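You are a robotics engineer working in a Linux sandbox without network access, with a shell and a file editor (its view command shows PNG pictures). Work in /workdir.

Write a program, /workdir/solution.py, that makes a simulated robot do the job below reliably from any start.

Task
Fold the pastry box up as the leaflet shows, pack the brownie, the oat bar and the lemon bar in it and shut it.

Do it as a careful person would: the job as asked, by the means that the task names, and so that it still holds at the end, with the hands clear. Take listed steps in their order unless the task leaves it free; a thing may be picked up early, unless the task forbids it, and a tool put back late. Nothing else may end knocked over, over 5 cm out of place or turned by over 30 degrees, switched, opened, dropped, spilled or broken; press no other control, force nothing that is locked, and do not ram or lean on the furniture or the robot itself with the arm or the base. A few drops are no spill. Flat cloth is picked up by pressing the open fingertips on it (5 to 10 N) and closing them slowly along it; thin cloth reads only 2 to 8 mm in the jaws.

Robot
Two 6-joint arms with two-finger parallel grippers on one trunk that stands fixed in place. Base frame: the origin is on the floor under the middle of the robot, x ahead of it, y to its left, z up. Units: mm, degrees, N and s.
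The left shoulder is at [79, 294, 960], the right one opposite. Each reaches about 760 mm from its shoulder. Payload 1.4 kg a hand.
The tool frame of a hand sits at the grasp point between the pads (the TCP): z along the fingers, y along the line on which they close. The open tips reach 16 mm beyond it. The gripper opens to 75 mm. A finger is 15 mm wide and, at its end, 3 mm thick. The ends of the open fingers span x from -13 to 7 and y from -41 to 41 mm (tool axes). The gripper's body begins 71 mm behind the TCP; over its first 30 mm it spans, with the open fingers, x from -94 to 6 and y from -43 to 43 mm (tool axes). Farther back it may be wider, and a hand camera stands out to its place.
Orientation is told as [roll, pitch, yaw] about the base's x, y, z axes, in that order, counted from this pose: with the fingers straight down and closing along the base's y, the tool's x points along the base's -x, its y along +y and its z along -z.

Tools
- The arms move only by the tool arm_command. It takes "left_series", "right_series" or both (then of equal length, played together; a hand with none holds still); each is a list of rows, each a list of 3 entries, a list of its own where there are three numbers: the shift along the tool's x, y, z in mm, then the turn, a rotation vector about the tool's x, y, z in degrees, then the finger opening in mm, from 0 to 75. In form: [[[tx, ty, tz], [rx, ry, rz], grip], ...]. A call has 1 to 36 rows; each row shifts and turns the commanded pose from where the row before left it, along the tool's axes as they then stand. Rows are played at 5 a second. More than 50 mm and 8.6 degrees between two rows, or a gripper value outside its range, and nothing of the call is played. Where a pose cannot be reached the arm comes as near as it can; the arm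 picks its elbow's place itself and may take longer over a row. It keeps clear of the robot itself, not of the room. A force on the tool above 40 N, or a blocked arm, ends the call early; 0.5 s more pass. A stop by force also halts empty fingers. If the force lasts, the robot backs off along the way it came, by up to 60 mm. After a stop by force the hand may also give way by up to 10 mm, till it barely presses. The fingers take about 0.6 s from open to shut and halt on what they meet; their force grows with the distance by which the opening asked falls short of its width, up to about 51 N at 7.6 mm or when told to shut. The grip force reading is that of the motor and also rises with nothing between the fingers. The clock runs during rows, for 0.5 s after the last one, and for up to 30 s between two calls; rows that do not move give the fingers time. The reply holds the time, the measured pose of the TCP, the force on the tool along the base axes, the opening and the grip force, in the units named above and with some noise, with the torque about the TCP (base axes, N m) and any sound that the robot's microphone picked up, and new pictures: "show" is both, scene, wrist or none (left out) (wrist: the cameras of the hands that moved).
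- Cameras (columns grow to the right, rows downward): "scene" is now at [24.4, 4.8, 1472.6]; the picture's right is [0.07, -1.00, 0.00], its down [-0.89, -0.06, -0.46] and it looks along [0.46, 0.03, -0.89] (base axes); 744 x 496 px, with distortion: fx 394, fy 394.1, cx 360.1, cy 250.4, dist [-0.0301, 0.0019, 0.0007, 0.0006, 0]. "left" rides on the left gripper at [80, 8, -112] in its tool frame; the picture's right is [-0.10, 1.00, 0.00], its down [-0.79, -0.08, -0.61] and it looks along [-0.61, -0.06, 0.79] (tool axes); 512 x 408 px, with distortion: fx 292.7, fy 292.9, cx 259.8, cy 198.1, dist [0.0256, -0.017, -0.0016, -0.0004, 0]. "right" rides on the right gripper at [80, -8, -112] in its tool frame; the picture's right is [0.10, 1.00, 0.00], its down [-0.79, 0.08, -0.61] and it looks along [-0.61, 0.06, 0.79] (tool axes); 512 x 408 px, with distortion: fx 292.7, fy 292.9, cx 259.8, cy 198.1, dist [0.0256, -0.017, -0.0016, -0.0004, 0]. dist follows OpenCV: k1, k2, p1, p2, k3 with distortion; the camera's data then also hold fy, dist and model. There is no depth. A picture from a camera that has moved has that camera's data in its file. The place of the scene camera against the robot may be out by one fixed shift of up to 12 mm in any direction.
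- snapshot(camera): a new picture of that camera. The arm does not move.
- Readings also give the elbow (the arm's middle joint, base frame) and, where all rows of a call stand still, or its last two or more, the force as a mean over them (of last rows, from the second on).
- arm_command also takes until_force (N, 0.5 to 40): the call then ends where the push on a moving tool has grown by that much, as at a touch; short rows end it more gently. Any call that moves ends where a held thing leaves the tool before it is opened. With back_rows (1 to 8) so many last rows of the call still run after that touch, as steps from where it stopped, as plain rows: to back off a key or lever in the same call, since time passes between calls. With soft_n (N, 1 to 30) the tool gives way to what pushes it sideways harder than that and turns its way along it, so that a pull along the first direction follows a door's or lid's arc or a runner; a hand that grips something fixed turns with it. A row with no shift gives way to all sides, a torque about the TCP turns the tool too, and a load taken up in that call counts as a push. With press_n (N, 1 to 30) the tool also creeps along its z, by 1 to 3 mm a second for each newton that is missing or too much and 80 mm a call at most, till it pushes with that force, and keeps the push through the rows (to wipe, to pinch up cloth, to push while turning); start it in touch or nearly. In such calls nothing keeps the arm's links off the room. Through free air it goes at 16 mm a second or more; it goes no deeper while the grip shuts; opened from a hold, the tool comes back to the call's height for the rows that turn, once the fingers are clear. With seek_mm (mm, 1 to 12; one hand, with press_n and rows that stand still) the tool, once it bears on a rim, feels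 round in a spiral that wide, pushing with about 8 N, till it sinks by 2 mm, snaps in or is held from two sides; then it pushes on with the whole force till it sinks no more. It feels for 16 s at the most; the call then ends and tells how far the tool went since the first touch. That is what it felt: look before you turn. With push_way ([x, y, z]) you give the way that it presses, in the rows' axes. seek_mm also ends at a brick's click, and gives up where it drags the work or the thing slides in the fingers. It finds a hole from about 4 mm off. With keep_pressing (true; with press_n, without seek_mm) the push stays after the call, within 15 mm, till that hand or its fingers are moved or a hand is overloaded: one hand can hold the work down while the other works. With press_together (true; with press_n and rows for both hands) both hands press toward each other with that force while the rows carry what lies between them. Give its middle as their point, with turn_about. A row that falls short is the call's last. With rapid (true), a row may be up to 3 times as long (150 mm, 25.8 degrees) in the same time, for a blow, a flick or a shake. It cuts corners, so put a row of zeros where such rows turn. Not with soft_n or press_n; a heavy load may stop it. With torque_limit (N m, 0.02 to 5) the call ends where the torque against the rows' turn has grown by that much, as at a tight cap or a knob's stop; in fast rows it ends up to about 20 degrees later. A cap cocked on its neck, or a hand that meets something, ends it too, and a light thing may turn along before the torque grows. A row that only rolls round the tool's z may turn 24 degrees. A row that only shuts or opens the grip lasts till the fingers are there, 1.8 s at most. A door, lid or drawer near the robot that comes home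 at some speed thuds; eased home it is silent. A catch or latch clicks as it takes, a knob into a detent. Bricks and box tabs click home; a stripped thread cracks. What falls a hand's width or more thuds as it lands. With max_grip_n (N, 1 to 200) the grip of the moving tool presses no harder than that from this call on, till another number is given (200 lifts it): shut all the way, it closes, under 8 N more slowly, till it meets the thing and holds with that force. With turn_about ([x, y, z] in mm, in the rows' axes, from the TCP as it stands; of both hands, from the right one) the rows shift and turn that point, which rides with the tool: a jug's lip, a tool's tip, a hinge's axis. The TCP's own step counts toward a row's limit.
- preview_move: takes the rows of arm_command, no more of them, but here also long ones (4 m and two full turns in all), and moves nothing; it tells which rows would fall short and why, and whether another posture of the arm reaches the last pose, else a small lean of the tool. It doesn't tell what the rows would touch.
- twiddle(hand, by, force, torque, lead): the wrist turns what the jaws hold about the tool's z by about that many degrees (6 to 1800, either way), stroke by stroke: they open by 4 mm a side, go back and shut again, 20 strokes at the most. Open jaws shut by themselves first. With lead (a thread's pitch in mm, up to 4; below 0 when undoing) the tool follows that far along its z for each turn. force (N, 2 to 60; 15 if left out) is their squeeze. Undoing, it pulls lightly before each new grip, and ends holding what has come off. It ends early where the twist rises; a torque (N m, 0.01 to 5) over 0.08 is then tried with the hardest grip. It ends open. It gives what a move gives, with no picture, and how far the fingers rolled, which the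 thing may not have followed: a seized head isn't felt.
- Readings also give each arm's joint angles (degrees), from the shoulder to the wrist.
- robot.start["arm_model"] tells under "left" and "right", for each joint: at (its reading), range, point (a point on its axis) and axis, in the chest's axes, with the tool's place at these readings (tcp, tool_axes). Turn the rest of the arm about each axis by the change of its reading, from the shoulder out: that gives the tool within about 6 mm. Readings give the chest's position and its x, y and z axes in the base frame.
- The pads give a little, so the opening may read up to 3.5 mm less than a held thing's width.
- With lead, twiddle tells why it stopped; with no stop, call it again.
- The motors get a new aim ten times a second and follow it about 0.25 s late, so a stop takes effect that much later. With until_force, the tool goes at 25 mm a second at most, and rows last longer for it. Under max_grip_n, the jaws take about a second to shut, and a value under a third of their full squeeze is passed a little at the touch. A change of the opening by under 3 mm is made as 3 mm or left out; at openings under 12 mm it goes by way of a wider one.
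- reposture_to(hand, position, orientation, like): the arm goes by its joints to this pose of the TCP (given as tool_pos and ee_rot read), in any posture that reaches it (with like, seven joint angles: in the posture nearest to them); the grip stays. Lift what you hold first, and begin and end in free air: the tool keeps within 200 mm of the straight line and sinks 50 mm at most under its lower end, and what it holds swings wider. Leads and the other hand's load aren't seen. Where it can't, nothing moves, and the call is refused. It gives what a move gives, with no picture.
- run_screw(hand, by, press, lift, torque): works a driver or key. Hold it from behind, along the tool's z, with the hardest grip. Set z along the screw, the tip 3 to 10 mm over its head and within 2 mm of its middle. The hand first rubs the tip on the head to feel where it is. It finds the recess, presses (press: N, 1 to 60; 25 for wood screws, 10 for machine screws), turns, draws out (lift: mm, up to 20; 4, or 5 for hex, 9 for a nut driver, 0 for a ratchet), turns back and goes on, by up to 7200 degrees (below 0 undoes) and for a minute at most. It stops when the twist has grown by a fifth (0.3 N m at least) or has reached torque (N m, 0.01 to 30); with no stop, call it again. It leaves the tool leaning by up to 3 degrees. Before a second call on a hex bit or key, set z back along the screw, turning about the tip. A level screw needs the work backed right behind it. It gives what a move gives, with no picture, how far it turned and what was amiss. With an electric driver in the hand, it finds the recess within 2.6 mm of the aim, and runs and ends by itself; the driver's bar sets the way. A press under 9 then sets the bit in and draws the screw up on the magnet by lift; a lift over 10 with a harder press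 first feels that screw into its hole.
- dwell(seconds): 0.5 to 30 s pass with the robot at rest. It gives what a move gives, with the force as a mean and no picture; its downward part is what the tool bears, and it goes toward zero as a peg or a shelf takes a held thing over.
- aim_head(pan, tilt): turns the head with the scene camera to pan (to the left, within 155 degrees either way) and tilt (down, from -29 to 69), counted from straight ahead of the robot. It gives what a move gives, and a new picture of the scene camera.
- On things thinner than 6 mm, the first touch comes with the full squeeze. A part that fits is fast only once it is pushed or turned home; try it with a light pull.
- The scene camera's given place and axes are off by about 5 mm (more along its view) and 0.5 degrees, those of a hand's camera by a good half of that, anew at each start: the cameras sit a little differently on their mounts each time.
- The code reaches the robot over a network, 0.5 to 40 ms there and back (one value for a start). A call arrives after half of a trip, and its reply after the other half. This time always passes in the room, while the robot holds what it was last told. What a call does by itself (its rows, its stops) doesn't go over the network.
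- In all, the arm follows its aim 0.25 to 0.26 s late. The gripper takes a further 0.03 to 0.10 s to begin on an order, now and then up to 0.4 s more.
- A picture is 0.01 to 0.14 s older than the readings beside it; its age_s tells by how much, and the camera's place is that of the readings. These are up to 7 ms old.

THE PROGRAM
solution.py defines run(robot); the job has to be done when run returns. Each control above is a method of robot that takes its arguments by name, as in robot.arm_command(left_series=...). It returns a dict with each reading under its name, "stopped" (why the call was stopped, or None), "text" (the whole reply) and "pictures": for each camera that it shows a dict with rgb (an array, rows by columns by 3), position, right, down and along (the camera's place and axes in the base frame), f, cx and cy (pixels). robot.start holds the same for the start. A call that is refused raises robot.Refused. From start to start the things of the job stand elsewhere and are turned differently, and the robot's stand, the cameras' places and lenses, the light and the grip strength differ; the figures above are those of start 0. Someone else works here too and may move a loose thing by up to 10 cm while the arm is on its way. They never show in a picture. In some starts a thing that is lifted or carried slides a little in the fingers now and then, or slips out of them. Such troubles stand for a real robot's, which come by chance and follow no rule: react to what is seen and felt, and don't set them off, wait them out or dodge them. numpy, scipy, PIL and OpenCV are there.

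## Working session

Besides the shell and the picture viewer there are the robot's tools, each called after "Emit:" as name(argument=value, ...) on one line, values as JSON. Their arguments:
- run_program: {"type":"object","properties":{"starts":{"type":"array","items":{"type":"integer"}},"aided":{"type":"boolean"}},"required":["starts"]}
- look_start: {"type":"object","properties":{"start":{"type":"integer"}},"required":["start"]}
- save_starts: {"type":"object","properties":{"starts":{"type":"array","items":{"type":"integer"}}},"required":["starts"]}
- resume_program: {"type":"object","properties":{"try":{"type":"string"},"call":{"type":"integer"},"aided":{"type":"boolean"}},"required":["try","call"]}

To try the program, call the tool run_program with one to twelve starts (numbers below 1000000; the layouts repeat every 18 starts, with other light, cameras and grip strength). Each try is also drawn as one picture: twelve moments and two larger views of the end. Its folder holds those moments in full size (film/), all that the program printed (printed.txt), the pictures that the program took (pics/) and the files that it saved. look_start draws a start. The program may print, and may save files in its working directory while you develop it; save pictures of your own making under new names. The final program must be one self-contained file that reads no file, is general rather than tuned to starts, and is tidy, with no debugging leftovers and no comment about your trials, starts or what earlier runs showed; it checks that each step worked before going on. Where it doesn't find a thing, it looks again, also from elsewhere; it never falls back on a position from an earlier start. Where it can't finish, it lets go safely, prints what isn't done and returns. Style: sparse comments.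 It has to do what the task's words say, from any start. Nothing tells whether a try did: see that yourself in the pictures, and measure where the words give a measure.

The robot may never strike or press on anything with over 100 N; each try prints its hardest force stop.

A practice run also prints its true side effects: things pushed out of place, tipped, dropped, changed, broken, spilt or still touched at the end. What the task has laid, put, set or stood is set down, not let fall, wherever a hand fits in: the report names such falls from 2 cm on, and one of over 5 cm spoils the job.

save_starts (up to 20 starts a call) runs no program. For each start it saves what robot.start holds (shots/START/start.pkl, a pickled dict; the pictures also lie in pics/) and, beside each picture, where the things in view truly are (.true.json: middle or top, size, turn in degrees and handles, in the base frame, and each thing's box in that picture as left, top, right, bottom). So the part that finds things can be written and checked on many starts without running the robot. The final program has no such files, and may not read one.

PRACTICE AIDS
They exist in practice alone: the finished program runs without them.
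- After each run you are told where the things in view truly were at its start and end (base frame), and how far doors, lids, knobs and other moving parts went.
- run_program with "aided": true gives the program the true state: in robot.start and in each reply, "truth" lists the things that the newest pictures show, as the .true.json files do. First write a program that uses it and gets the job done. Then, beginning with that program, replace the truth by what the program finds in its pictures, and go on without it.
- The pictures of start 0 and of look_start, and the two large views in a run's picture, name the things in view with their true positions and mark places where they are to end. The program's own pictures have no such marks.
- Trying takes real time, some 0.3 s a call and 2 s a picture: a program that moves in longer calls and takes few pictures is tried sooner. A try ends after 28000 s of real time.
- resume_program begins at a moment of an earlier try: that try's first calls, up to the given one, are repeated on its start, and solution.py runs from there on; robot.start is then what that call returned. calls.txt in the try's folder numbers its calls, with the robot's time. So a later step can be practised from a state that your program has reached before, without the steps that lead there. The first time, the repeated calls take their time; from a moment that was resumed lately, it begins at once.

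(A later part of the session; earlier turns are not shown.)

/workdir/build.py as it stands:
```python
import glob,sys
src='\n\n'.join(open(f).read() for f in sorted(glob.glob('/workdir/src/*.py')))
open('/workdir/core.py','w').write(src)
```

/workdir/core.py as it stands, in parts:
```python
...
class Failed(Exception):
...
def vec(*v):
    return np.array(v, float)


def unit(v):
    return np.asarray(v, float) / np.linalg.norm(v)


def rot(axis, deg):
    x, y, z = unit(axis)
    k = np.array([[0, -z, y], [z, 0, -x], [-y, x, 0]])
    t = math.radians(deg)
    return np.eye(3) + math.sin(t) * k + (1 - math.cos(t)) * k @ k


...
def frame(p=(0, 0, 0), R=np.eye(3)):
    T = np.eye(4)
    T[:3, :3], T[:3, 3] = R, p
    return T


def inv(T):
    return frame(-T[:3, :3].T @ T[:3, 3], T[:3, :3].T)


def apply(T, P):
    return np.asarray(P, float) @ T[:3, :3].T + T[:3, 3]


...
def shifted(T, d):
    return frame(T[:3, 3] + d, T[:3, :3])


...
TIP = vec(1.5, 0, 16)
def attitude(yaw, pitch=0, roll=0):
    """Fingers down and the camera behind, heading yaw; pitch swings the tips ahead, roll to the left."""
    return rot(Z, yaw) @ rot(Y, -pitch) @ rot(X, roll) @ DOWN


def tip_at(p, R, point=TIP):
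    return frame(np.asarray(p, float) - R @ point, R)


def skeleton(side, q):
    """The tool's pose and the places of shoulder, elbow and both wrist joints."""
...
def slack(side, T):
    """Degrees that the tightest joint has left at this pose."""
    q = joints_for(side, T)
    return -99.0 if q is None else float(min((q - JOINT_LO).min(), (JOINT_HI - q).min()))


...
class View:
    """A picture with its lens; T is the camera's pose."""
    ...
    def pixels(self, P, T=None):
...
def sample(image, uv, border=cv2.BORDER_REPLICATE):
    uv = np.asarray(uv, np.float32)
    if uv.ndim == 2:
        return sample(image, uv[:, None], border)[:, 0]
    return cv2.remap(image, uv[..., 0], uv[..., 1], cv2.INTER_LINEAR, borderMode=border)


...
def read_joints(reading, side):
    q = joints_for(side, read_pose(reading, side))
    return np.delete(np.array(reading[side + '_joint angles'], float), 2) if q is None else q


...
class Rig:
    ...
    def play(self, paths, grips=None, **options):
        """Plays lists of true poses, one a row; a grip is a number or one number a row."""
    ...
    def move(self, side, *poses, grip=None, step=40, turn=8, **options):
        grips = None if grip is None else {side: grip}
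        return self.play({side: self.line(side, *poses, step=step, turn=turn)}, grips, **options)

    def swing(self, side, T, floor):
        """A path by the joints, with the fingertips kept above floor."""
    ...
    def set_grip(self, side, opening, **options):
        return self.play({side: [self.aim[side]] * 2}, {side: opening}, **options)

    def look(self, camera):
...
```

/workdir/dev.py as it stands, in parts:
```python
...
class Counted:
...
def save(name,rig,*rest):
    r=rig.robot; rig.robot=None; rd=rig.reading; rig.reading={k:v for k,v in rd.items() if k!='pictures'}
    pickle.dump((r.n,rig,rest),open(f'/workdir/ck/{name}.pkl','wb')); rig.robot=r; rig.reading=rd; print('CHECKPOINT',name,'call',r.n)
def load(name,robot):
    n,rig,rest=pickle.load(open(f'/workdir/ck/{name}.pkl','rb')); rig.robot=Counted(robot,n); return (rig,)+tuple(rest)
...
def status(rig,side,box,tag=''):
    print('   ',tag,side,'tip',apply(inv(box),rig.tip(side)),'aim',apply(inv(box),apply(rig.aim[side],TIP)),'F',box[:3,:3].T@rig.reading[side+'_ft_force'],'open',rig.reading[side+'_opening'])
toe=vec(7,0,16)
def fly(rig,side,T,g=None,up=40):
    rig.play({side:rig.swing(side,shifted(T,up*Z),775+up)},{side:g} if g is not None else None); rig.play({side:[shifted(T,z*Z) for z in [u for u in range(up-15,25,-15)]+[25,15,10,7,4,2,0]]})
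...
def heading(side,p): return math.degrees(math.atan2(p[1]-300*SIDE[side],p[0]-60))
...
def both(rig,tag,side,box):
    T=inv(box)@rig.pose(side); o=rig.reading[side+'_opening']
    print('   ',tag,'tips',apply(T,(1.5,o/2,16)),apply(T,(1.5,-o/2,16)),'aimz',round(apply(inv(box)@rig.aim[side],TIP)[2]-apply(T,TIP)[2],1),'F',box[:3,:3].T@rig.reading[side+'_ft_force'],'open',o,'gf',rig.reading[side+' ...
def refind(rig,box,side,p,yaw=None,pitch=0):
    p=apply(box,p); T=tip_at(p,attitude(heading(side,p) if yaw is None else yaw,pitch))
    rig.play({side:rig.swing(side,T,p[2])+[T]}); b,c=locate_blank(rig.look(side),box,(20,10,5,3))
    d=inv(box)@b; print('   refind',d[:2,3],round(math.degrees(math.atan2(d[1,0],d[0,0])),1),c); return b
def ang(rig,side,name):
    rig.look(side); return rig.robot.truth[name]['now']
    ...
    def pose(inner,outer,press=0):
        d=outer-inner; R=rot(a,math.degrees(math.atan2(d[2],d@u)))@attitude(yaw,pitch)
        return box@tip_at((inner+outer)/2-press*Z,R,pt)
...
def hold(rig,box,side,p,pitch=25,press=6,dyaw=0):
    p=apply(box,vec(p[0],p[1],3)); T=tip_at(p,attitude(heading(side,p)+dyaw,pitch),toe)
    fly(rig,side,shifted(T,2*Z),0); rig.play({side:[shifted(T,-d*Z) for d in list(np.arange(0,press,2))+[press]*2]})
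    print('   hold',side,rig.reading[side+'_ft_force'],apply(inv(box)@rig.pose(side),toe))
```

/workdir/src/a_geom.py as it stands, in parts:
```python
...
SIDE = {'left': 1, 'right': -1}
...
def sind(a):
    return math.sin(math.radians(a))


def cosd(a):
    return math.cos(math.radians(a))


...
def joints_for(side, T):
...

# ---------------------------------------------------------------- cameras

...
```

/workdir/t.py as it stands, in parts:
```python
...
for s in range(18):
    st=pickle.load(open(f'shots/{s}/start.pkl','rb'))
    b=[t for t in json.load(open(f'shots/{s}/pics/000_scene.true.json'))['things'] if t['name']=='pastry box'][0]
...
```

View /workdir/v/a.png

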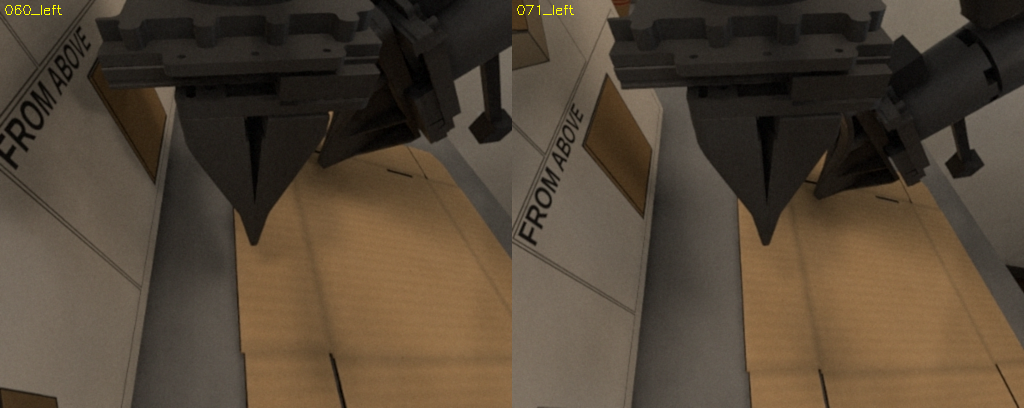

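```bash
cd /workdir
python3 - <<'EOF'
import sys; sys.path.insert(0,'/workdir')
from dev import *
ims=[]
for s in range(18):
    st=pickle.load(open(f'shots/{s}/start.pkl','rb')); v=View(st['pictures']['scene'])
    c=4.5
    gy,gx=np.meshgrid(np.arange(850,-750,-c),np.arange(1100,-100,-c))
    im=sample(v.rgb,v.pixels(np.stack([gx,gy,np.full_like(gx,740)],-1)),cv2.BORDER_CONSTANT)[...,::-1].copy()
    im=np.clip(im*(130/np.percentile(im,75)),0,255).astype(np.uint8)
    P=lambda x,y:(int((850-y)/c),int((1100-x)/c))
    for y in (300,-300): cv2.circle(im,P(60,y),int(520/c),(255,200,0),1); cv2.circle(im,P(60,y),3,(255,200,0),-1)
    cv2.rectangle(im,P(155,380),P(-100,-380),(0,0,255),1)
    cv2.putText(im,str(s),(4,18),0,0.6,(0,255,255),2); ims.append(im)
ims+= [ims[0]*0]*2
M=np.vstack([np.hstack(ims[i:i+5]) for i in range(0,20,5)]); cv2.imwrite('v/a.png',M); print(M.shape)
EOF
```

```text
(1068, 1780, 3)
```

View /workdir/v/a.png

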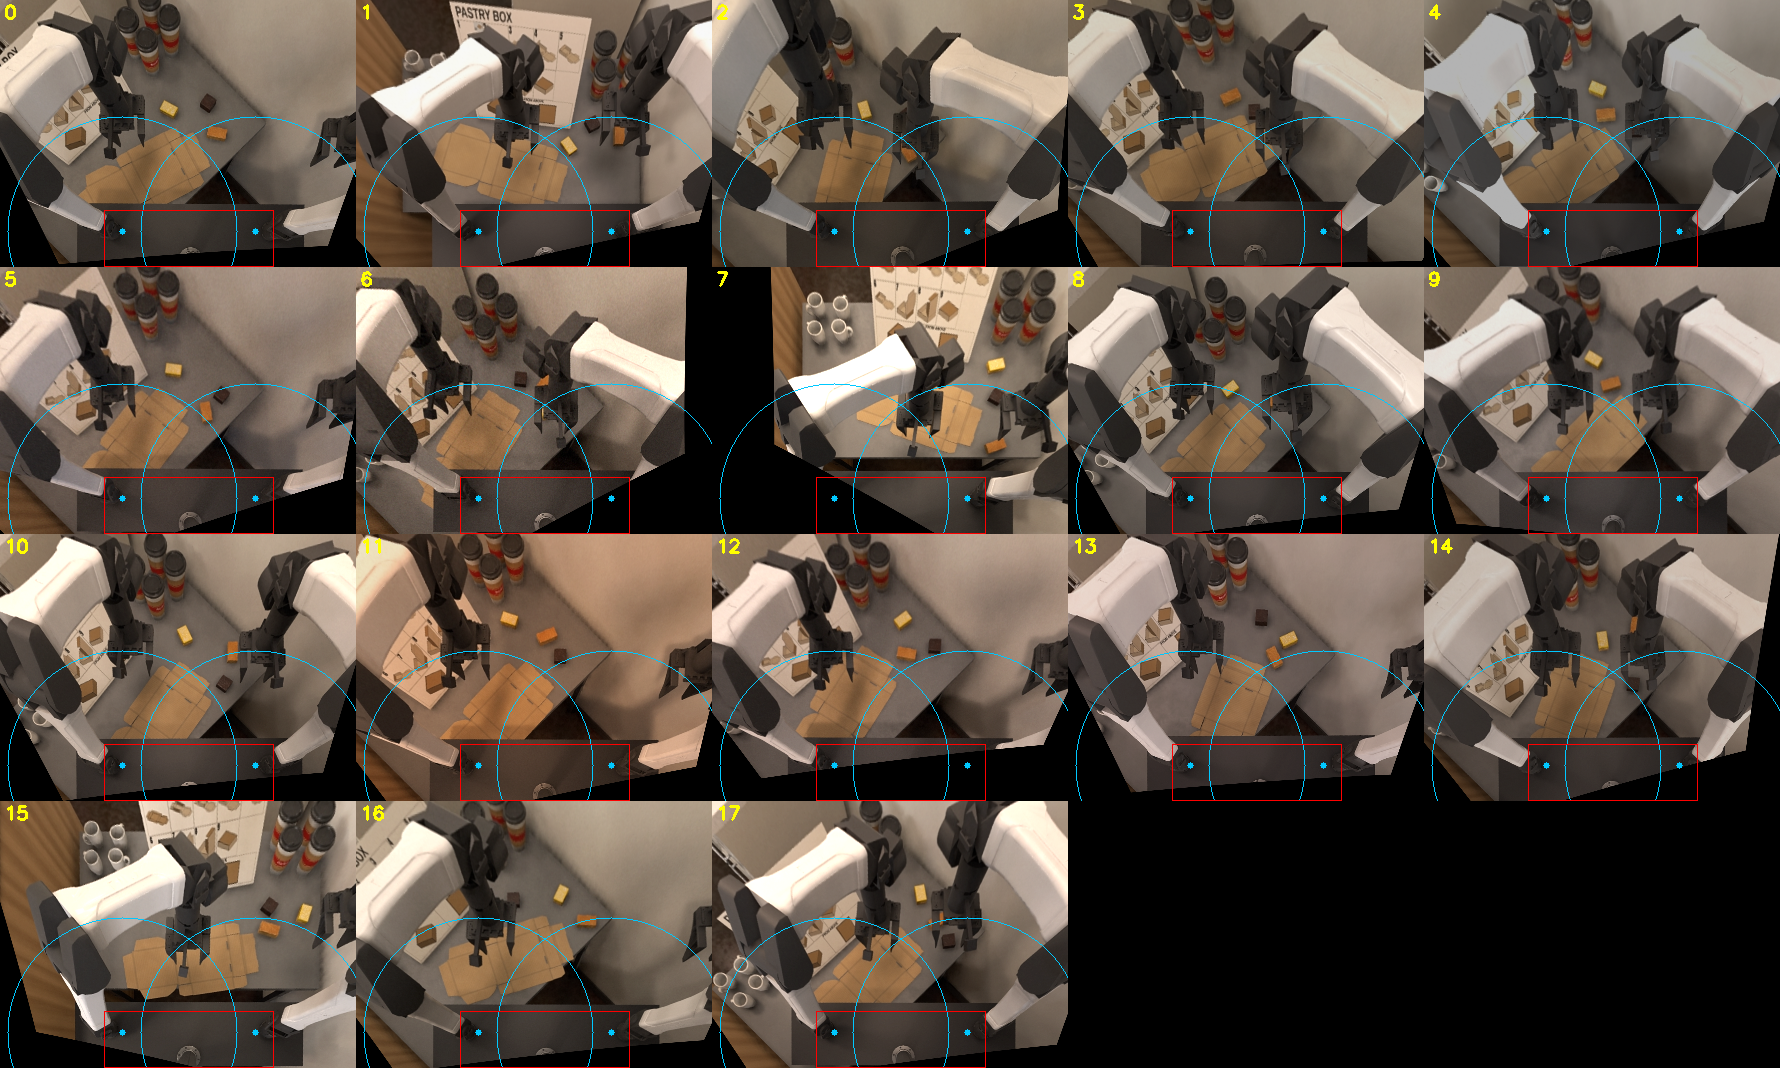

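```bash
cd /workdir && cat > solution.py <<'EOF'
import sys; sys.path.insert(0,'/workdir')
from dev import *
def run(robot):
    rig,box=load('cal_340_110',robot)
    hold(rig,box,'right',(50,-75),30,10)
    side='left'; u=X; h=vec(91.3,50,1.5); a=np.cross(u,Z); name='right side'
    beta=9; R=rot(a,-beta)@attitude(-90); pt=vec(1.5,37.5*np.sign((R@Y)@u),16)
    def lift(th,D,dz=0): # aim = contact point + interference
        return box@tip_at(h+rot(a,th)@(u*55.3)-D*(rot(a,th*0.3)@u)+Z*(dz-1.0),R,pt)
    def st(tag): print('  ',tag,apply(inv(box)@rig.pose(side),pt),box[:3,:3].T@rig.reading[side+'_ft_force'])
    fly(rig,side,lift(0,-5),75)
    rig.play({side:[lift(0,D,-1) for D in (-3,0,3,6,9,12,15,18,20,20)]}); st('pushed')
    last=0
    for th in (4,8,12,16,20,25,30,40,50):
        rig.play({side:[lift(t,20) for t in np.arange(last+1,th+.1,1)]}); last=th
        A=ang(rig,side,name); st('%d:%.1f'%(th,A))
        if A<th-12: break
    rig.move(side,lift(last,-12),step=5)
    rig.move(side,shifted(rig.aim[side],60*Z),step=10); print(ang(rig,side,name))
EOF
```

```text
(no output)
```

Emit:
resume_program(try="014_start17", call=40, aided=true)

```text
start 17: the program ran to its end; ended at 80 s after 17 calls; force stops 7, the hardest at 64 N; side effects: bake box is still touched; picture: runs/024_start17/film.png
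truly, at the start (base frame, mm): pastry box middle [335.0, 117.0, 741.0], turned 45.0 degrees; brownie middle [464.0, -205.0, 752.0], turned 97.0 degrees; pastry box inside top [334.0, 118.0, 743.0], turned 45.0 degrees; oat bar middle [552.0, -158.0, 751.0], turned 122.0 degrees; lemon bar middle [673.0, -78.0, 750.0], turned -169.0 degrees; pastry box left side middle [250.0, 33.0, 741.0], turned to 0.0 degrees (shut 90.0, open 0.0); pastry box front wall middle [422.0, 28.0, 741.0], turned to -0.0 degrees (shut 90.0, open 0.0); pastry box left front ear middle [336.0, -54.0, 741.0], turned to -0.0 degrees (shut 90.0, open 0.0); pastry box wall top middle [444.0, 6.0, 741.0], turned to -0.0 degrees (shut 90.0, open 0.0); pastry box back wall middle [247.0, 205.0, 741.0], turned to -0.0 degrees (shut 90.0, open 0.0); pastry box right side middle [420.0, 200.0, 741.0], turned to 0.0 degrees (shut 90.0, open 0.0); pastry box left back ear middle [164.0, 120.0, 741.0], turned to 0.0 degrees (shut 90.0, open 0.0); pastry box inner wall middle [465.0, -15.0, 741.0], turned to -0.0 degrees (shut 90.0, open 0.0); pastry box right front ear middle [506.0, 113.0, 741.0], turned to -0.0 degrees (shut 90.0, open 0.0); pastry box right back ear middle [333.0, 287.0, 741.0], turned to 0.0 degrees (shut 90.0, open 0.0); pastry box lid middle [164.0, 290.0, 741.0], turned to 0.0 degrees (shut 90.0, open 0.0)
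truly, at the end (base frame, mm): pastry box middle [335.0, 106.0, 741.0], turned 44.0 degrees; pastry box inside top [334.0, 107.0, 743.0], turned 44.0 degrees; lemon bar middle [673.0, -78.0, 750.0], turned -169.0 degrees; pastry box front wall middle [422.0, 16.0, 742.0], turned to 0.0 degrees (shut 90.0, open 0.0); pastry box right front ear middle [506.0, 100.0, 742.0], turned to 0.0 degrees (shut 90.0, open 0.0); pastry box wall top middle [443.0, -6.0, 742.0], turned to -0.0 degrees (shut 90.0, open 0.0); pastry box right side middle [421.0, 188.0, 742.0], turned to 0.0 degrees (shut 90.0, open 0.0); pastry box inner wall middle [464.0, -28.0, 742.0], turned to -0.0 degrees (shut 90.0, open 0.0); pastry box right back ear middle [336.0, 276.0, 742.0], turned to 0.0 degrees (shut 90.0, open 0.0); box leaflet middle [479.0, 364.0, 873.0], turned -48.0 degrees; pastry box left front ear middle [335.0, -65.0, 742.0], turned to 0.0 degrees (shut 90.0, open 0.0); pastry box back wall middle [249.0, 195.0, 741.0], turned to -0.0 degrees (shut 90.0, open 0.0); pastry box left side middle [250.0, 23.0, 742.0], turned to 0.0 degrees (shut 90.0, open 0.0); pastry box right lid wing middle [242.0, 359.0, 742.0], turned to 0.0 degrees (shut 90.0, open 0.0); pastry box lid middle [166.0, 281.0, 741.0], turned to 0.0 degrees (shut 90.0, open 0.0); pastry box left back ear middle [165.0, 111.0, 742.0], turned to 0.0 degrees (shut 90.0, open 0.0)
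truly, parts that move: pastry box left side turns from 90 (shut) to 0 (open) degrees: 0 at the start, 0 to 0 on the way, 0 at the end; pastry box front wall turns from 90 (shut) to 0 (open) degrees: -0 at the start, -0 to -0 on the way, 0 at the end; pastry box left front ear turns from 90 (shut) to 0 (open) degrees: -0 at the start, -0 to -0 on the way, 0 at the end; pastry box wall top turns from 90 (shut) to 0 (open) degrees: -0 at the start, -0 to -0 on the way, -0 at the end; pastry box back wall turns from 90 (shut) to 0 (open) degrees: -0 at the start, -0 to -0 on the way, -0 at the end; pastry box right side turns from 90 (shut) to 0 (open) degrees: 0 at the start, 0 to 0 on the way, 0 at the end; pastry box left back ear turns from 90 (shut) to 0 (open) degrees: 0 at the start, 0 to 0 on the way, 0 at the end; pastry box inner wall turns from 90 (shut) to 0 (open) degrees: -0 at the start, -0 to -0 on the way, -0 at the end
   hold right [-3.0, -3.0, 13.2] [ 48.9 -75.1   1.1]
  [45] stopped stopped in row 3 (left hand): the force on the tool passed its limit at 56 N (the readings are from after the stop) (hand on the other arm); the commanded pose is now the measured one
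  [46] stopped stopped in row 3 (left hand): the force on the tool passed its limit at 47 N (the readings are from after the stop) (hand on the other arm); the commanded pose is now the measured one
   pushed [149.   49.6  44.3] [4.8 3.6 8.1]
  [47] stopped stopped in row 2 (left hand): the force on the tool passed its limit at 64 N (the readings are from after the stop) (hand on the other arm); the commanded pose is now the measured one
   4:0.0 [145.6  47.1  41.9] [3.4 5.3 7.8]
  [49] stopped stopped in row 2 (left hand): the force on the tool passed its limit at 49 N (the readings are from after the stop) (hand on the other arm); the commanded pose is now the measured one
   8:0.0 [144.2  45.5  41.1] [1.  3.1 3.4]
  [51] stopped stopped in row 2 (left hand): the force on the tool passed its limit at 55 N (the readings are from after the stop) (hand on the other arm); the commanded pose is now the measured one
   12:0.0 [142.   42.9  40.9] [2.5 1.4 4.8]
  [53] stopped stopped in row 2 (left hand): the force on the tool passed its limit at 49 N (the readings are from after the stop) (hand on the other arm); the commanded pose is now the measured one
   16:0.0 [140.   41.4  40.4] [1.7 3.5 4.1]
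  [55] stopped stopped in row 7 (left hand): the force on the tool passed its limit at 44 N (the readings are from after the stop) (hand on the other arm); the commanded pose is now the measured one
0.0
```

```bash
cd /workdir && ls v runs; ls runs/00[1-4]*/pics | head -80 | tr '\n' ' '
```

```text
runs:
002_start7
003_start7
004_start0
005_start15
006_start15
007_start15
008_start15
009_start15
010_start15
011_start15
012_start17
013_start17
013_start3
014_start17
015_start17
016_start17
017_start17
018_start17
019_start17
020_start17
021_start17
022_start17
023_start17
024_start17

v:
a.png
b.png
m0.png
m1.png
m2.png
runs/002_start7/pics: 000_left.json 000_left.png 000_right.json 000_right.png 000_scene.json 000_scene.png 002_left.json 002_left.png 002_scene.json 002_scene.png 005_left.json 005_left.png 006_left.json 006_left.png 007_left.json 007_left.png 008_scene.json 008_scene.png  runs/003_start7/pics: 000_left.json 000_left.png 000_right.json 000_right.png 000_scene.json 000_scene.png 002_left.json 002_left.png 003_left.json 003_left.png 004_left.json 004_left.png 007_right.json 007_right.png 008_right.json 008_right.png 010_right.json 010_right.png 011_right.json 011_right.png 012_right.json 012_right.png 013_right.json 013_right.png 015_right.json 015_right.png 016_right.json 016_right.png  runs/004_start0/pics: 000_left.json 000_left.png 000_right.json 000_right.png 000_scene.json 000_scene.png 002_left.json 002_left.png 003_left.json 003_left.png 004_left.json 004_left.png 006_left.json 006_left.png 007_left.json 007_left.png 
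```

```bash
cd /workdir && cat > solution.py <<'EOF'
import sys; sys.path.insert(0,'/workdir')
from dev import *
def run(robot):
    rig,box=load('cal_340_110',robot)
    side='right'; out=[]
    rig.robot.aim_head(pan=-5,tilt=40)
    c=vec(24,5,1472); p=vec(400,30,1200); d=unit(p-c)
    z=unit(vec(0.5,1,0)-d*(vec(0.5,1,0)@d))
    for k,x in enumerate((np.cross(z,d),-np.cross(z,d),d,-d)):
        T=frame(p,np.array([x,np.cross(z,x),z]).T)
        print(k,slack(side,T))
        if slack(side,T)<2: continue
        for g in (0,75):
            rig.play({side:rig.swing(side,T,900)+[T]*3},{side:g})
            v=rig.look('scene'); out.append((k,g,v,rig.pose(side),read_joints(rig.reading,side)))
    pickle.dump(out,open('hand.pkl','wb'))
    rig.robot.aim_head(pan=-100,tilt=0)
EOF
```

```text
(no output)
```

Emit:
resume_program(try="014_start17", call=40)

```text
start 17: the program ran to its end; ended at 76 s after 10 calls; force stops 0; side effects: none; picture: runs/025_start17/film.png
truly, at the start (base frame, mm): pastry box middle [335.0, 117.0, 741.0], turned 45.0 degrees; brownie middle [464.0, -205.0, 752.0], turned 97.0 degrees; pastry box inside top [334.0, 118.0, 743.0], turned 45.0 degrees; oat bar middle [552.0, -158.0, 751.0], turned 122.0 degrees; lemon bar middle [673.0, -78.0, 750.0], turned -169.0 degrees; pastry box left side middle [250.0, 33.0, 741.0], turned to 0.0 degrees (shut 90.0, open 0.0); pastry box front wall middle [422.0, 28.0, 741.0], turned to -0.0 degrees (shut 90.0, open 0.0); pastry box left front ear middle [336.0, -54.0, 741.0], turned to -0.0 degrees (shut 90.0, open 0.0); pastry box wall top middle [444.0, 6.0, 741.0], turned to -0.0 degrees (shut 90.0, open 0.0); pastry box back wall middle [247.0, 205.0, 741.0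], turned to -0.0 degrees (shut 90.0, open 0.0); pastry box right side middle [420.0, 200.0, 741.0], turned to 0.0 degrees (shut 90.0, open 0.0); pastry box left back ear middle [164.0, 120.0, 741.0], turned to 0.0 degrees (shut 90.0, open 0.0); pastry box inner wall middle [465.0, -15.0, 741.0], turned to -0.0 degrees (shut 90.0, open 0.0); pastry box right front ear middle [506.0, 113.0, 741.0], turned to -0.0 degrees (shut 90.0, open 0.0); pastry box right back ear middle [333.0, 287.0, 741.0], turned to 0.0 degrees (shut 90.0, open 0.0); pastry box lid middle [164.0, 290.0, 741.0], turned to 0.0 degrees (shut 90.0, open 0.0)
truly, at the end (base frame, mm): pastry box middle [335.0, 117.0, 741.0], turned 45.0 degrees; pastry box inside top [334.0, 118.0, 743.0], turned 45.0 degrees; pastry box right lid wing middle [239.0, 369.0, 741.0], turned to 0.0 degrees (shut 90.0, open 0.0); pastry box lid middle [164.0, 290.0, 741.0], turned to 0.0 degrees (shut 90.0, open 0.0); pastry box right back ear middle [333.0, 287.0, 741.0], turned to 0.0 degrees (shut 90.0, open 0.0); box leaflet middle [479.0, 364.0, 873.0], turned -48.0 degrees; pastry box back wall middle [247.0, 205.0, 741.0], turned to -0.0 degrees (shut 90.0, open 0.0); espresso cup middle [272.0, 619.0, 768.0], turned -45.0 degrees; pastry box right side middle [420.0, 200.0, 741.0], turned to 0.0 degrees (shut 90.0, open 0.0); espresso cup middle [346.0, 693.0, 768.0], turned 25.0 degrees; pastry box right front ear middle [506.0, 113.0, 741.0], turned to -0.0 degrees (shut 90.0, open 0.0); pastry box front wall middle [422.0, 28.0, 741.0], turned to -0.0 degrees (shut 90.0, open 0.0)
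truly, parts that move: pastry box left side turns from 90 (shut) to 0 (open) degrees: 0 at the start, 0 to 0 on the way, 0 at the end; pastry box front wall turns from 90 (shut) to 0 (open) degrees: -0 at the start, -0 to -0 on the way, -0 at the end; pastry box left front ear turns from 90 (shut) to 0 (open) degrees: -0 at the start, -0 to -0 on the way, -0 at the end; pastry box wall top turns from 90 (shut) to 0 (open) degrees: -0 at the start, -0 to -0 on the way, -0 at the end; pastry box back wall turns from 90 (shut) to 0 (open) degrees: -0 at the start, -0 to -0 on the way, -0 at the end; pastry box right side turns from 90 (shut) to 0 (open) degrees: 0 at the start, 0 to 0 on the way, 0 at the end; pastry box left back ear turns from 90 (shut) to 0 (open) degrees: 0 at the start, 0 to 0 on the way, 0 at the end; pastry box inner wall turns from 90 (shut) to 0 (open) degrees: -0 at the start, -0 to -0 on the way, -0 at the end
0 32.68010125328741
1 -6.987983602720817
2 33.9580135515197
3 -30.94730568439303
```

```bash
cd /workdir && cat > handview.py <<'EOF'
import sys; sys.path.insert(0,'/workdir')
from dev import *
out=pickle.load(open('runs/025_start17/hand.pkl','rb')); ims=[]
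for k,g,v,T,q in out:
    c=0.45
    zz,ww=np.meshgrid(np.arange(-290,40,c),np.arange(-130,130,c))
    P=np.stack([ww,0*ww,zz],-1) if k==0 else np.stack([0*ww-20,ww,zz],-1)
    im=sample(v.rgb,v.pixels(apply(T,P)),cv2.BORDER_CONSTANT)[...,::-1].astype(float)
    im=(255*(im/200).clip(0,1)**0.55).astype(np.uint8).copy()
    for z in range(-280,40,20):
        for w in range(-120,130,20): cv2.circle(im,(int((z+290)/c),int((w+130)/c)),1,(0,0,255) if z and w else (0,255,0),-1)
        if z%40==0: cv2.putText(im,str(z),(int((z+290)/c)-12,12),0,0.4,(255,0,0),1)
    for w in range(-120,130,40): cv2.putText(im,str(w),(2,int((w+130)/c)+4),0,0.4,(255,0,0),1)
    print(k,g,q,apply(inv(T),v.T[:3,3]),[apply(inv(T),p) for p in skeleton('right',q)[1]])
    ims.append(im)
cv2.imwrite('v/a.png',np.vstack([np.hstack(ims[:2]),np.hstack(ims[2:])]))
EOF
python3 handview.py
```

```text
0 0 [ 26.9   6.7 111.2 -58.3  38.2  58.9] [-50.2 475.1   1.9] [array([ 275.4,  137. , -411.4]), array([  62.5,  267.1, -325.1]), array([  17.3,   48.7, -207.3]), array([ -35.6,   22.9, -162.4])]
0 75 [ 26.9   6.7 111.3 -58.4  38.2  58.9] [-50.9 474.9   2.4] [array([ 275. ,  137.2, -411. ]), array([  62.1,  267.3, -324.8]), array([  17.3,   48.7, -207.3]), array([ -35.6,   22.9, -162.4])]
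2 0 [ 33.5  -3.5 122.4 -56.   44.1 -35.2] [-475.1  -48.8    1.6] [array([-137.4,  279.1, -408.7]), array([-303.1,   82.1, -350.1]), array([ -93.3,   54.7, -212.8]), array([ -66.8,    7.7, -162.2])]
2 75 [ 33.5  -3.6 122.4 -55.9  44.1 -35.2] [-474.8  -48.7    1.7] [array([-137. ,  279.2, -408.6]), array([-303. ,   82.3, -350.3]), array([ -93.3,   54.7, -212.8]), array([ -66.8,    7.7, -162.2])]
```

View /workdir/v/a.png

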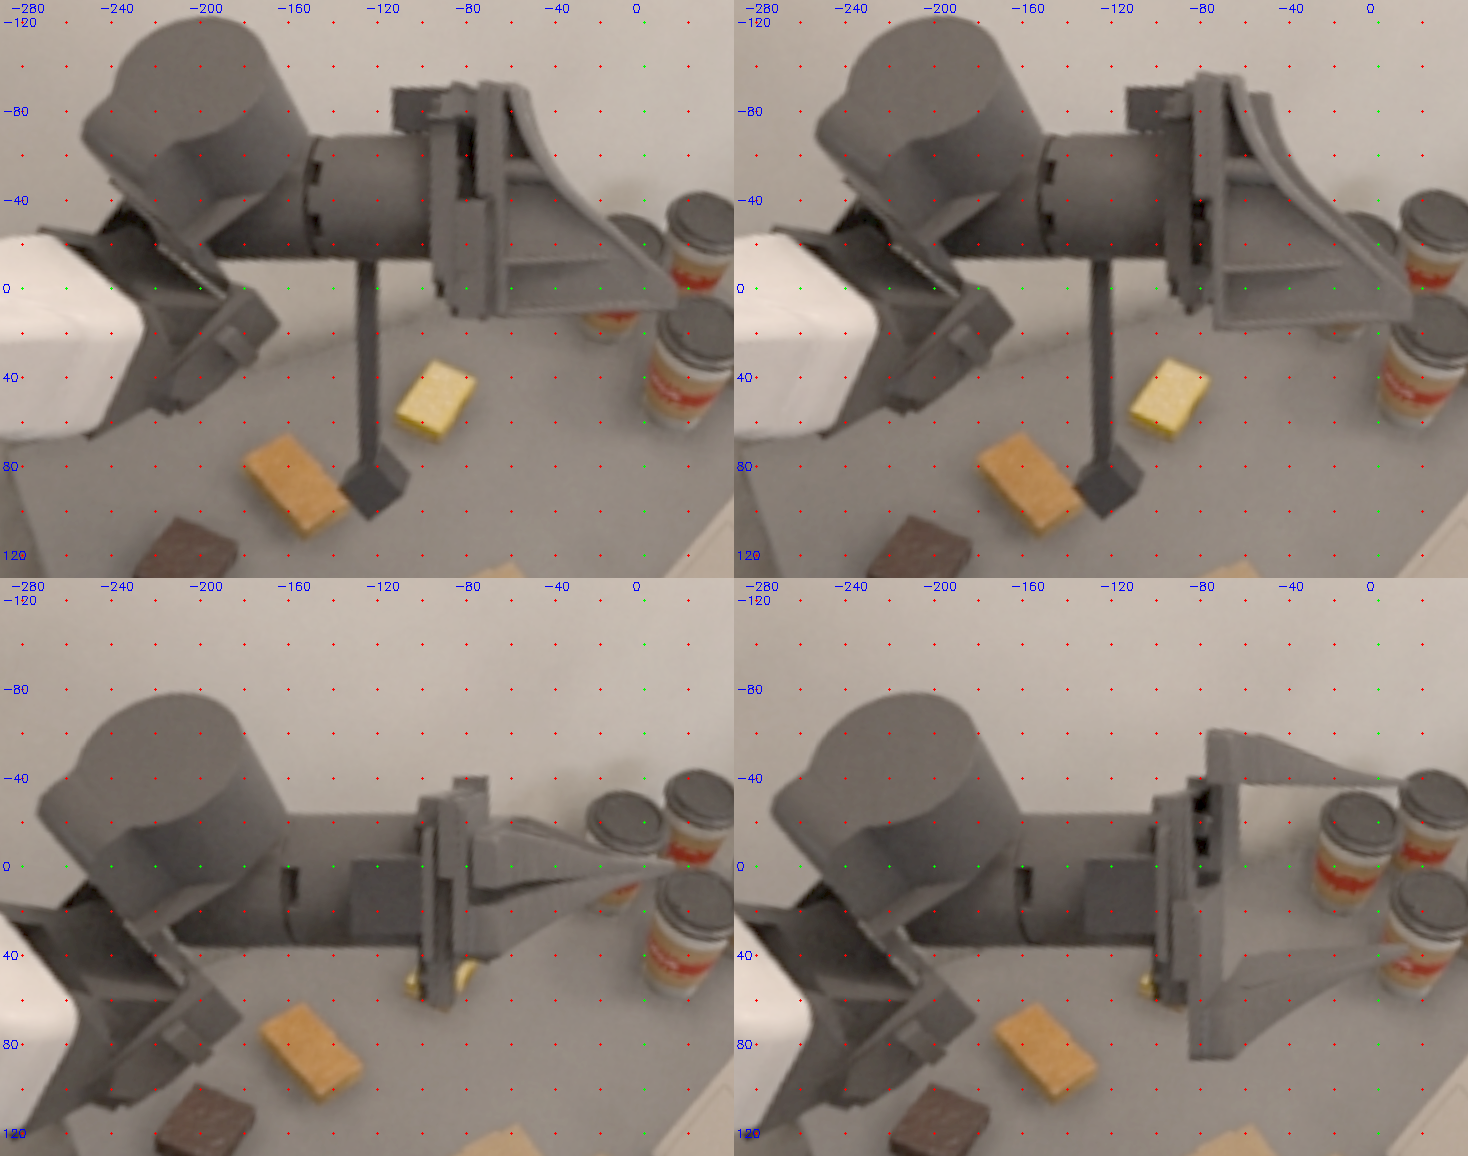

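```bash
cd /workdir
python3 - <<'EOF'
s=open('src/a_geom.py').read()
a=s.index('# ---------------------------------------------------------------- cameras')
s=s[:a]+'''# Spheres (x, y, z, radius) in the tool frame; a finger's y counts from its pad.
FINGER = np.array([(1.5, 2, 11, 6), (-4, 3, 0, 11), (-3, 5, -18, 11), (-22, 5, -16, 11), (-5, 9, -38, 14),
                   (-32, 9, -38, 14), (-48, 9, -46, 14), (-7, 12, -60, 16), (-40, 12, -62, 16), (-76, 12, -65, 16)], float)
PALM = np.array([(x, y, -84, 22) for x in (-11, -42, -73) for y in (-23, 23)]
                + [(-43, 0, z, 31) for z in (-110, -140, -170)] + [(-80, 0, -108, 18)]
                + [(10, 0, -125, 9), (35, 0, -125, 9), (60, 0, -125, 9), (88, 0, -122, 18)], float)


def hand_spheres(T, opening):
    fingers = FINGER + (0, opening / 2, 0, 0)
    local = np.vstack([fingers, fingers * (1, -1, 1, 1), PALM])
    return np.c_[apply(T, local[:, :3]), local[:, 3]]


def arm_spheres(side, T, opening):
    """Spheres that cover the hand and its arm, or None where the arm does not reach."""
    q = joints_for(side, T)
    if q is None:
        return None
    _, (shoulder, elbow, wrist, knuckle) = skeleton(side, q)
    across = vec(SIDE[side] * sind(q[0]), cosd(q[0]), 0)
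    links = [(*(knuckle - 46 * np.cross(across, knuckle - wrist) / 74), 42), (*(wrist + knuckle) / 2, 38), (*wrist, 45)]
    links += [(*(wrist + t * (elbow - wrist)), 44) for t in (0.2, 0.4, 0.6)]
    links += [(*(wrist + t * (elbow - wrist)), 60) for t in (0.8, 1)]
    links += [(*(shoulder + t * (elbow - shoulder)), 45) for t in (0.5, 0.75)]
    return np.vstack([hand_spheres(T, opening), links])


def gap(a, b):
    return float((np.linalg.norm(a[:, None, :3] - b[:, :3], axis=2) - a[:, None, 3] - b[:, 3]).min())


'''+s[a:]
open('src/a_geom.py','w').write(s)
EOF
python3 build.py; python3 - <<'EOF'
import sys; sys.path.insert(0,'/workdir')
from dev import *
out=pickle.load(open('runs/025_start17/hand.pkl','rb')); ims=[]
for k,g,v,T,q in (out[1],out[3]):
    im=cv2.resize(v.rgb[...,::-1],None,fx=2,fy=2,interpolation=cv2.INTER_CUBIC)
    S=arm_spheres('right',T,g)
    for c in S:
        uv=v.pixels(c[:3])*2; d=(c[:3]-v.T[:3,3])@v.T[:3,2]
        cv2.circle(im,tuple(uv.astype(int)),int(2*394*c[3]/d),(0,255,0),1)
    ims.append(im[250:900,560:1400])
cv2.imwrite('v/a.png',np.hstack(ims))
EOF
```

```text
(no output)
```

View /workdir/v/a.png

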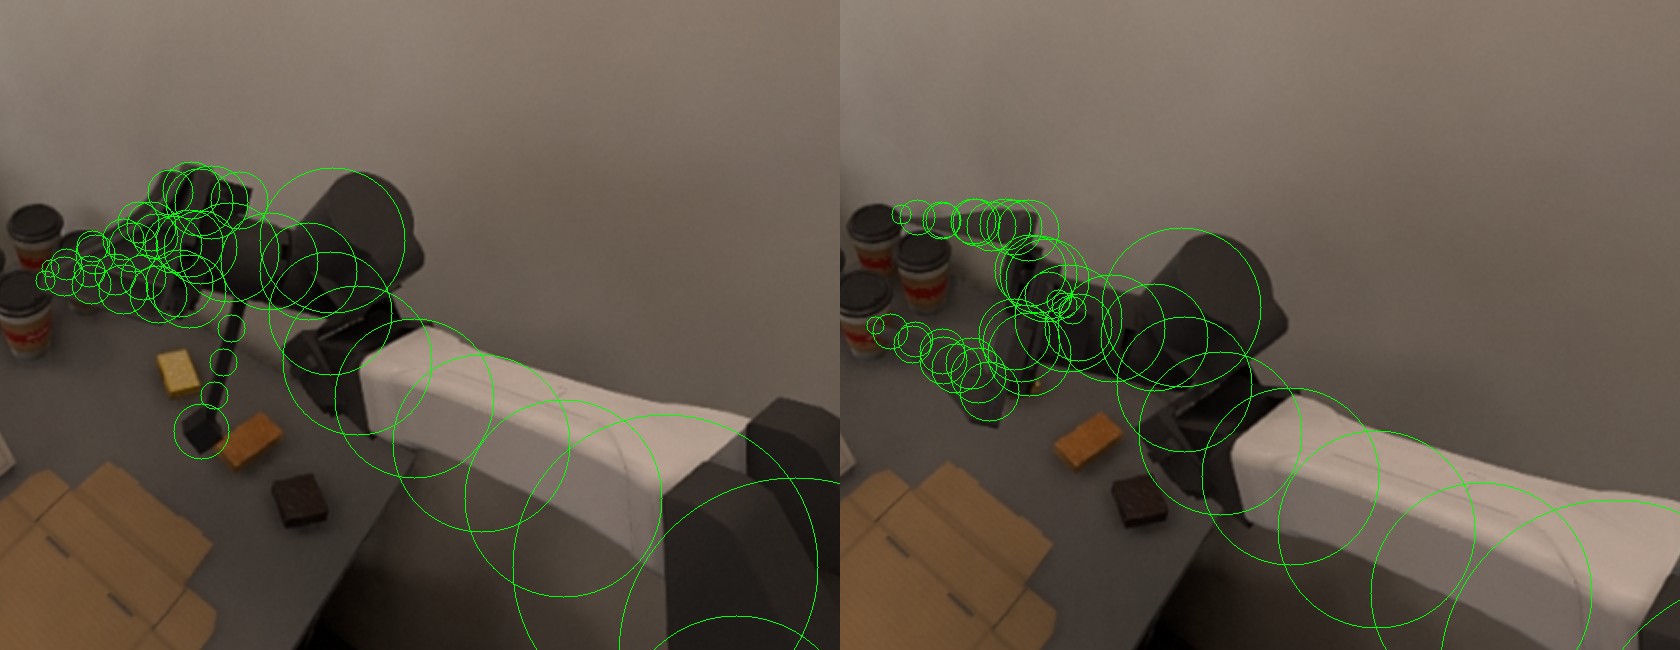

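```bash
cd /workdir && cat >> dev.py <<'EOF'
_play=Rig.play
def checked_play(self,paths,grips=None,**o):
    n=max(len(p) for p in paths.values()); worst=999
    for i in list(range(0,n,2))+[n-1]:
        S=[arm_spheres(s,paths[s][min(i,len(paths[s])-1)] if s in paths else self.aim[s],self.hands[s].grip) for s in SIDE]
        if S[0] is not None and S[1] is not None: worst=min(worst,gap(*S))
    if worst<10: print('   GAP',round(worst))
    if worst<-3: raise Failed('arms collide')
    return _play(self,paths,grips,**o)
Rig.play=checked_play
def best_hold(box,side,others,near,need=30):
    best=None
    for x in range(-75,76,15):
        for y in range(-80,81,20):
            p=apply(box,(x,y,3))
            for pitch in (15,30,45,60):
                for dy,roll in ((0,0),(0,20),(0,-20)):
                    T=tip_at(p,attitude(heading(side,p)+dy,pitch,roll),toe)
                    if slack(side,T)<6: continue
                    g=min(gap(arm_spheres(side,T,0),S) for S in others)
                    c=np.hypot(x-near[0],y-near[1])+5*max(0,need-g)+0.2*abs(roll)+0.1*pitch
                    if best is None or c<best[0]: best=c,T,(x,y,pitch,roll,round(g))
    print('   best hold',best[2]); return best[1]
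def press(rig,box,side,T,depth):
    fly(rig,side,shifted(T,2*Z),0); rig.play({side:[shifted(T,-d*Z) for d in list(np.arange(0,depth,2))+[depth]*2]})
    print('   hold',side,rig.reading[side+'_ft_force'],apply(inv(box)@rig.pose(side),toe))
EOF
cat > solution.py <<'EOF'
import sys; sys.path.insert(0,'/workdir')
from dev import *
def run(robot):
    rig,box=load('cal_340_110',robot)
    side='left'; u=X; h=vec(91.3,60,1.5); a=np.cross(u,Z); name='right side'
    beta=8; R=rot(a,-beta)@attitude(-90); pt=vec(1.5,37.5*np.sign((R@Y)@u),16)
    def lift(th,D,dz=0): # aim = contact point + interference
        return box@tip_at(h+rot(a,th)@(u*55.3)-D*(rot(a,th*0.3)@u)+Z*(dz-1.0),R,pt)
    def st(tag): print('  ',tag,apply(inv(box)@rig.pose(side),pt),box[:3,:3].T@rig.reading[side+'_ft_force'])
    press(rig,box,'right',best_hold(box,'right',[arm_spheres(side,lift(t,D),75) for t,D in ((0,0),(50,15))],(91,30)),12)
    fly(rig,side,lift(0,-5),75)
    rig.play({side:[lift(0,D,-1) for D in (-3,0,3,6,9,12,15,18,20,20)]}); st('pushed')
    last=0
    for th in (4,8,12,16,20,25,30,40,50):
        rig.play({side:[lift(t,20) for t in np.arange(last+1,th+.1,1)]}); last=th
        A=ang(rig,side,name); st('%d:%.1f'%(th,A))
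        if A<th-12: break
    rig.move(side,lift(last,-12),step=5)
    rig.move(side,shifted(rig.aim[side],60*Z),step=10); print(ang(rig,side,name))
EOF
```

```text
(no output)
```

Emit:
resume_program(try="014_start17", call=40, aided=true)

```text
start 17: the program ran to its end; ended at 83 s after 17 calls; force stops 1, the hardest at 42 N; side effects: bake box left side is still touched; picture: runs/026_start17/film.png
truly, at the start (base frame, mm): pastry box middle [335.0, 117.0, 741.0], turned 45.0 degrees; brownie middle [464.0, -205.0, 752.0], turned 97.0 degrees; pastry box inside top [334.0, 118.0, 743.0], turned 45.0 degrees; oat bar middle [552.0, -158.0, 751.0], turned 122.0 degrees; lemon bar middle [673.0, -78.0, 750.0], turned -169.0 degrees; pastry box left side middle [250.0, 33.0, 741.0], turned to 0.0 degrees (shut 90.0, open 0.0); pastry box front wall middle [422.0, 28.0, 741.0], turned to -0.0 degrees (shut 90.0, open 0.0); pastry box left front ear middle [336.0, -54.0, 741.0], turned to -0.0 degrees (shut 90.0, open 0.0); pastry box wall top middle [444.0, 6.0, 741.0], turned to -0.0 degrees (shut 90.0, open 0.0); pastry box back wall middle [247.0, 205.0, 741.0], turned to -0.0 degrees (shut 90.0, open 0.0); pastry box right side middle [420.0, 200.0, 741.0], turned to 0.0 degrees (shut 90.0, open 0.0); pastry box left back ear middle [164.0, 120.0, 741.0], turned to 0.0 degrees (shut 90.0, open 0.0); pastry box inner wall middle [465.0, -15.0, 741.0], turned to -0.0 degrees (shut 90.0, open 0.0); pastry box right front ear middle [506.0, 113.0, 741.0], turned to -0.0 degrees (shut 90.0, open 0.0); pastry box right back ear middle [333.0, 287.0, 741.0], turned to 0.0 degrees (shut 90.0, open 0.0); pastry box lid middle [164.0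, 290.0, 741.0], turned to 0.0 degrees (shut 90.0, open 0.0)
truly, at the end (base frame, mm): pastry box middle [334.0, 116.0, 742.0], turned 45.0 degrees; pastry box inside top [333.0, 117.0, 743.0], turned 45.0 degrees; oat bar middle [552.0, -158.0, 751.0], turned 122.0 degrees; lemon bar middle [673.0, -78.0, 750.0], turned -169.0 degrees; pastry box back wall middle [246.0, 204.0, 742.0], turned to -0.0 degrees (shut 90.0, open 0.0); pastry box right side middle [418.0, 200.0, 742.0], turned to 0.0 degrees (shut 90.0, open 0.0); pastry box left side middle [249.0, 32.0, 742.0], turned to -0.0 degrees (shut 90.0, open 0.0); pastry box right back ear middle [332.0, 287.0, 742.0], turned to 0.2 degrees (shut 90.0, open 0.0); pastry box front wall middle [421.0, 28.0, 742.0], turned to 0.0 degrees (shut 90.0, open 0.0); box leaflet middle [479.0, 364.0, 873.0], turned -48.0 degrees; pastry box left back ear middle [163.0, 119.0, 742.0], turned to 0.0 degrees (shut 90.0, open 0.0); pastry box wall top middle [443.0, 6.0, 742.0], turned to -0.0 degrees (shut 90.0, open 0.0); pastry box left front ear middle [336.0, -55.0, 742.0], turned to 0.0 degrees (shut 90.0, open 0.0); pastry box right front ear middle [505.0, 113.0, 742.0], turned to 0.2 degrees (shut 90.0, open 0.0); pastry box inner wall middle [465.0, -16.0, 742.0], turned to -0.0 degrees (shut 90.0, open 0.0); pastry box right lid wing middle [237.0, 368.0, 742.0], turned to 0.0 degrees (shut 90.0, open 0.0)
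truly, parts that move: pastry box left side turns from 90 (shut) to 0 (open) degrees: 0 at the start, 0 to 0 on the way, -0 at the end; pastry box front wall turns from 90 (shut) to 0 (open) degrees: -0 at the start, -0 to -0 on the way, 0 at the end; pastry box left front ear turns from 90 (shut) to 0 (open) degrees: -0 at the start, -0 to -0 on the way, 0 at the end; pastry box wall top turns from 90 (shut) to 0 (open) degrees: -0 at the start, -0 to -0 on the way, -0 at the end; pastry box back wall turns from 90 (shut) to 0 (open) degrees: -0 at the start, -0.2 to -0 on the way, -0 at the end; pastry box right side turns from 90 (shut) to 0 (open) degrees: 0 at the start, 0 to 0 on the way, 0 at the end; pastry box left back ear turns from 90 (shut) to 0 (open) degrees: 0 at the start, 0 to 0 on the way, 0 at the end; pastry box inner wall turns from 90 (shut) to 0 (open) degrees: -0 at the start, -0 to -0 on the way, -0 at the end
   best hold (0, 20, 60, 0, 34)
  [43] stopped stopped in row 2 (right hand): the force on the tool passed its limit at 42 N (the readings are from after the stop); the commanded pose is now the measured one
   hold right [-0.2, -1.9, 14.1] [-1.3 20.2 11.7]
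   pushed [144.1  58.4   0.5] [ 5.9 -0.5  1.6]
   4:-0.0 [143.8  58.6   3.1] [ 4.4  1.4 -1.6]
   8:-0.0 [143.7  58.6   6.9] [ 4.5 -0.1 -0.6]
   12:-0.0 [142.4  58.8   9.6] [ 6.7 -0.6 -1.4]
   16:-0.0 [142.3  58.6  13.7] [ 6.6  0.4 -1.2]
0.0
```

```bash
cd /workdir
cat > solution.py <<'EOF'
import sys; sys.path.insert(0,'/workdir')
from dev import *
def run(robot):
    rig,box=load('cal_340_110',robot)
    side='left'; u=X; h=vec(91.3,0,1.5); a=np.cross(u,Z); name='right side'; reach=55.3
    for G,P,pitch,pt in ((14,11,0,TIP),(14,11,25,toe),(14,11,-15,vec(-4,0,16))):
        box=refind(rig,box,side,(60,0,70))
        def pose(inner,outer,press=0):
            d=outer-inner; R=rot(a,math.degrees(math.atan2(d[2],d@u)))@attitude(-90,pitch)
            return box@tip_at((inner+outer)/2-press*Z,R,pt)
        def edge(th): return h+rot(a,th)@(u*reach-Z*1.2)
        i0=h-u*(72-reach)+Z*1.5; o0=edge(0)+u*3
        if slack(side,pose(i0,o0))<2: print('no reach'); continue
        fly(rig,side,pose(i0,o0,-2),75)
        rig.play({side:[pose(i0,o0,p) for p in list(range(0,P,2))+[P,P,P]]})
        i1=i0+3*u
        rig.play({side:[pose(i1,edge(0),P)]*7},{side:40},max_grip_n=G)
        print(G,P,pitch)
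        for th in (0,3,6,9,11,12,13,14,15,16,17,18,19,20,22,24,28,32,40):
            rig.play({side:[pose(i1,edge(t),P) for t in (th-0.5,th)]})
            A=ang(rig,side,name); T=inv(box)@rig.pose(side); o=rig.reading[side+'_opening']
            po=apply(T,pt+Y*o/2); pi=apply(T,pt-Y*o/2)
            rel=rot(a,-A)@(po-h)
            print('%d %.1f r%.1f z%.1f in%.1f,%.1f g%.0f t%.2f'%(th,A,rel[0],rel[2],pi[0],pi[2],rig.reading[side+'_gripper_force'],a@box[:3,:3].T@rig.reading[side+'_ft_torque']),end='|')
            if rig.reading[side+'_gripper_force']<1: break
        print()
        rig.set_grip(side,75); rig.move(side,rig.aim[side]@frame((0,0,-30)),step=10); rig.move(side,shifted(rig.aim[side],40*Z),step=20)
EOF
```

```text
(no output)
```

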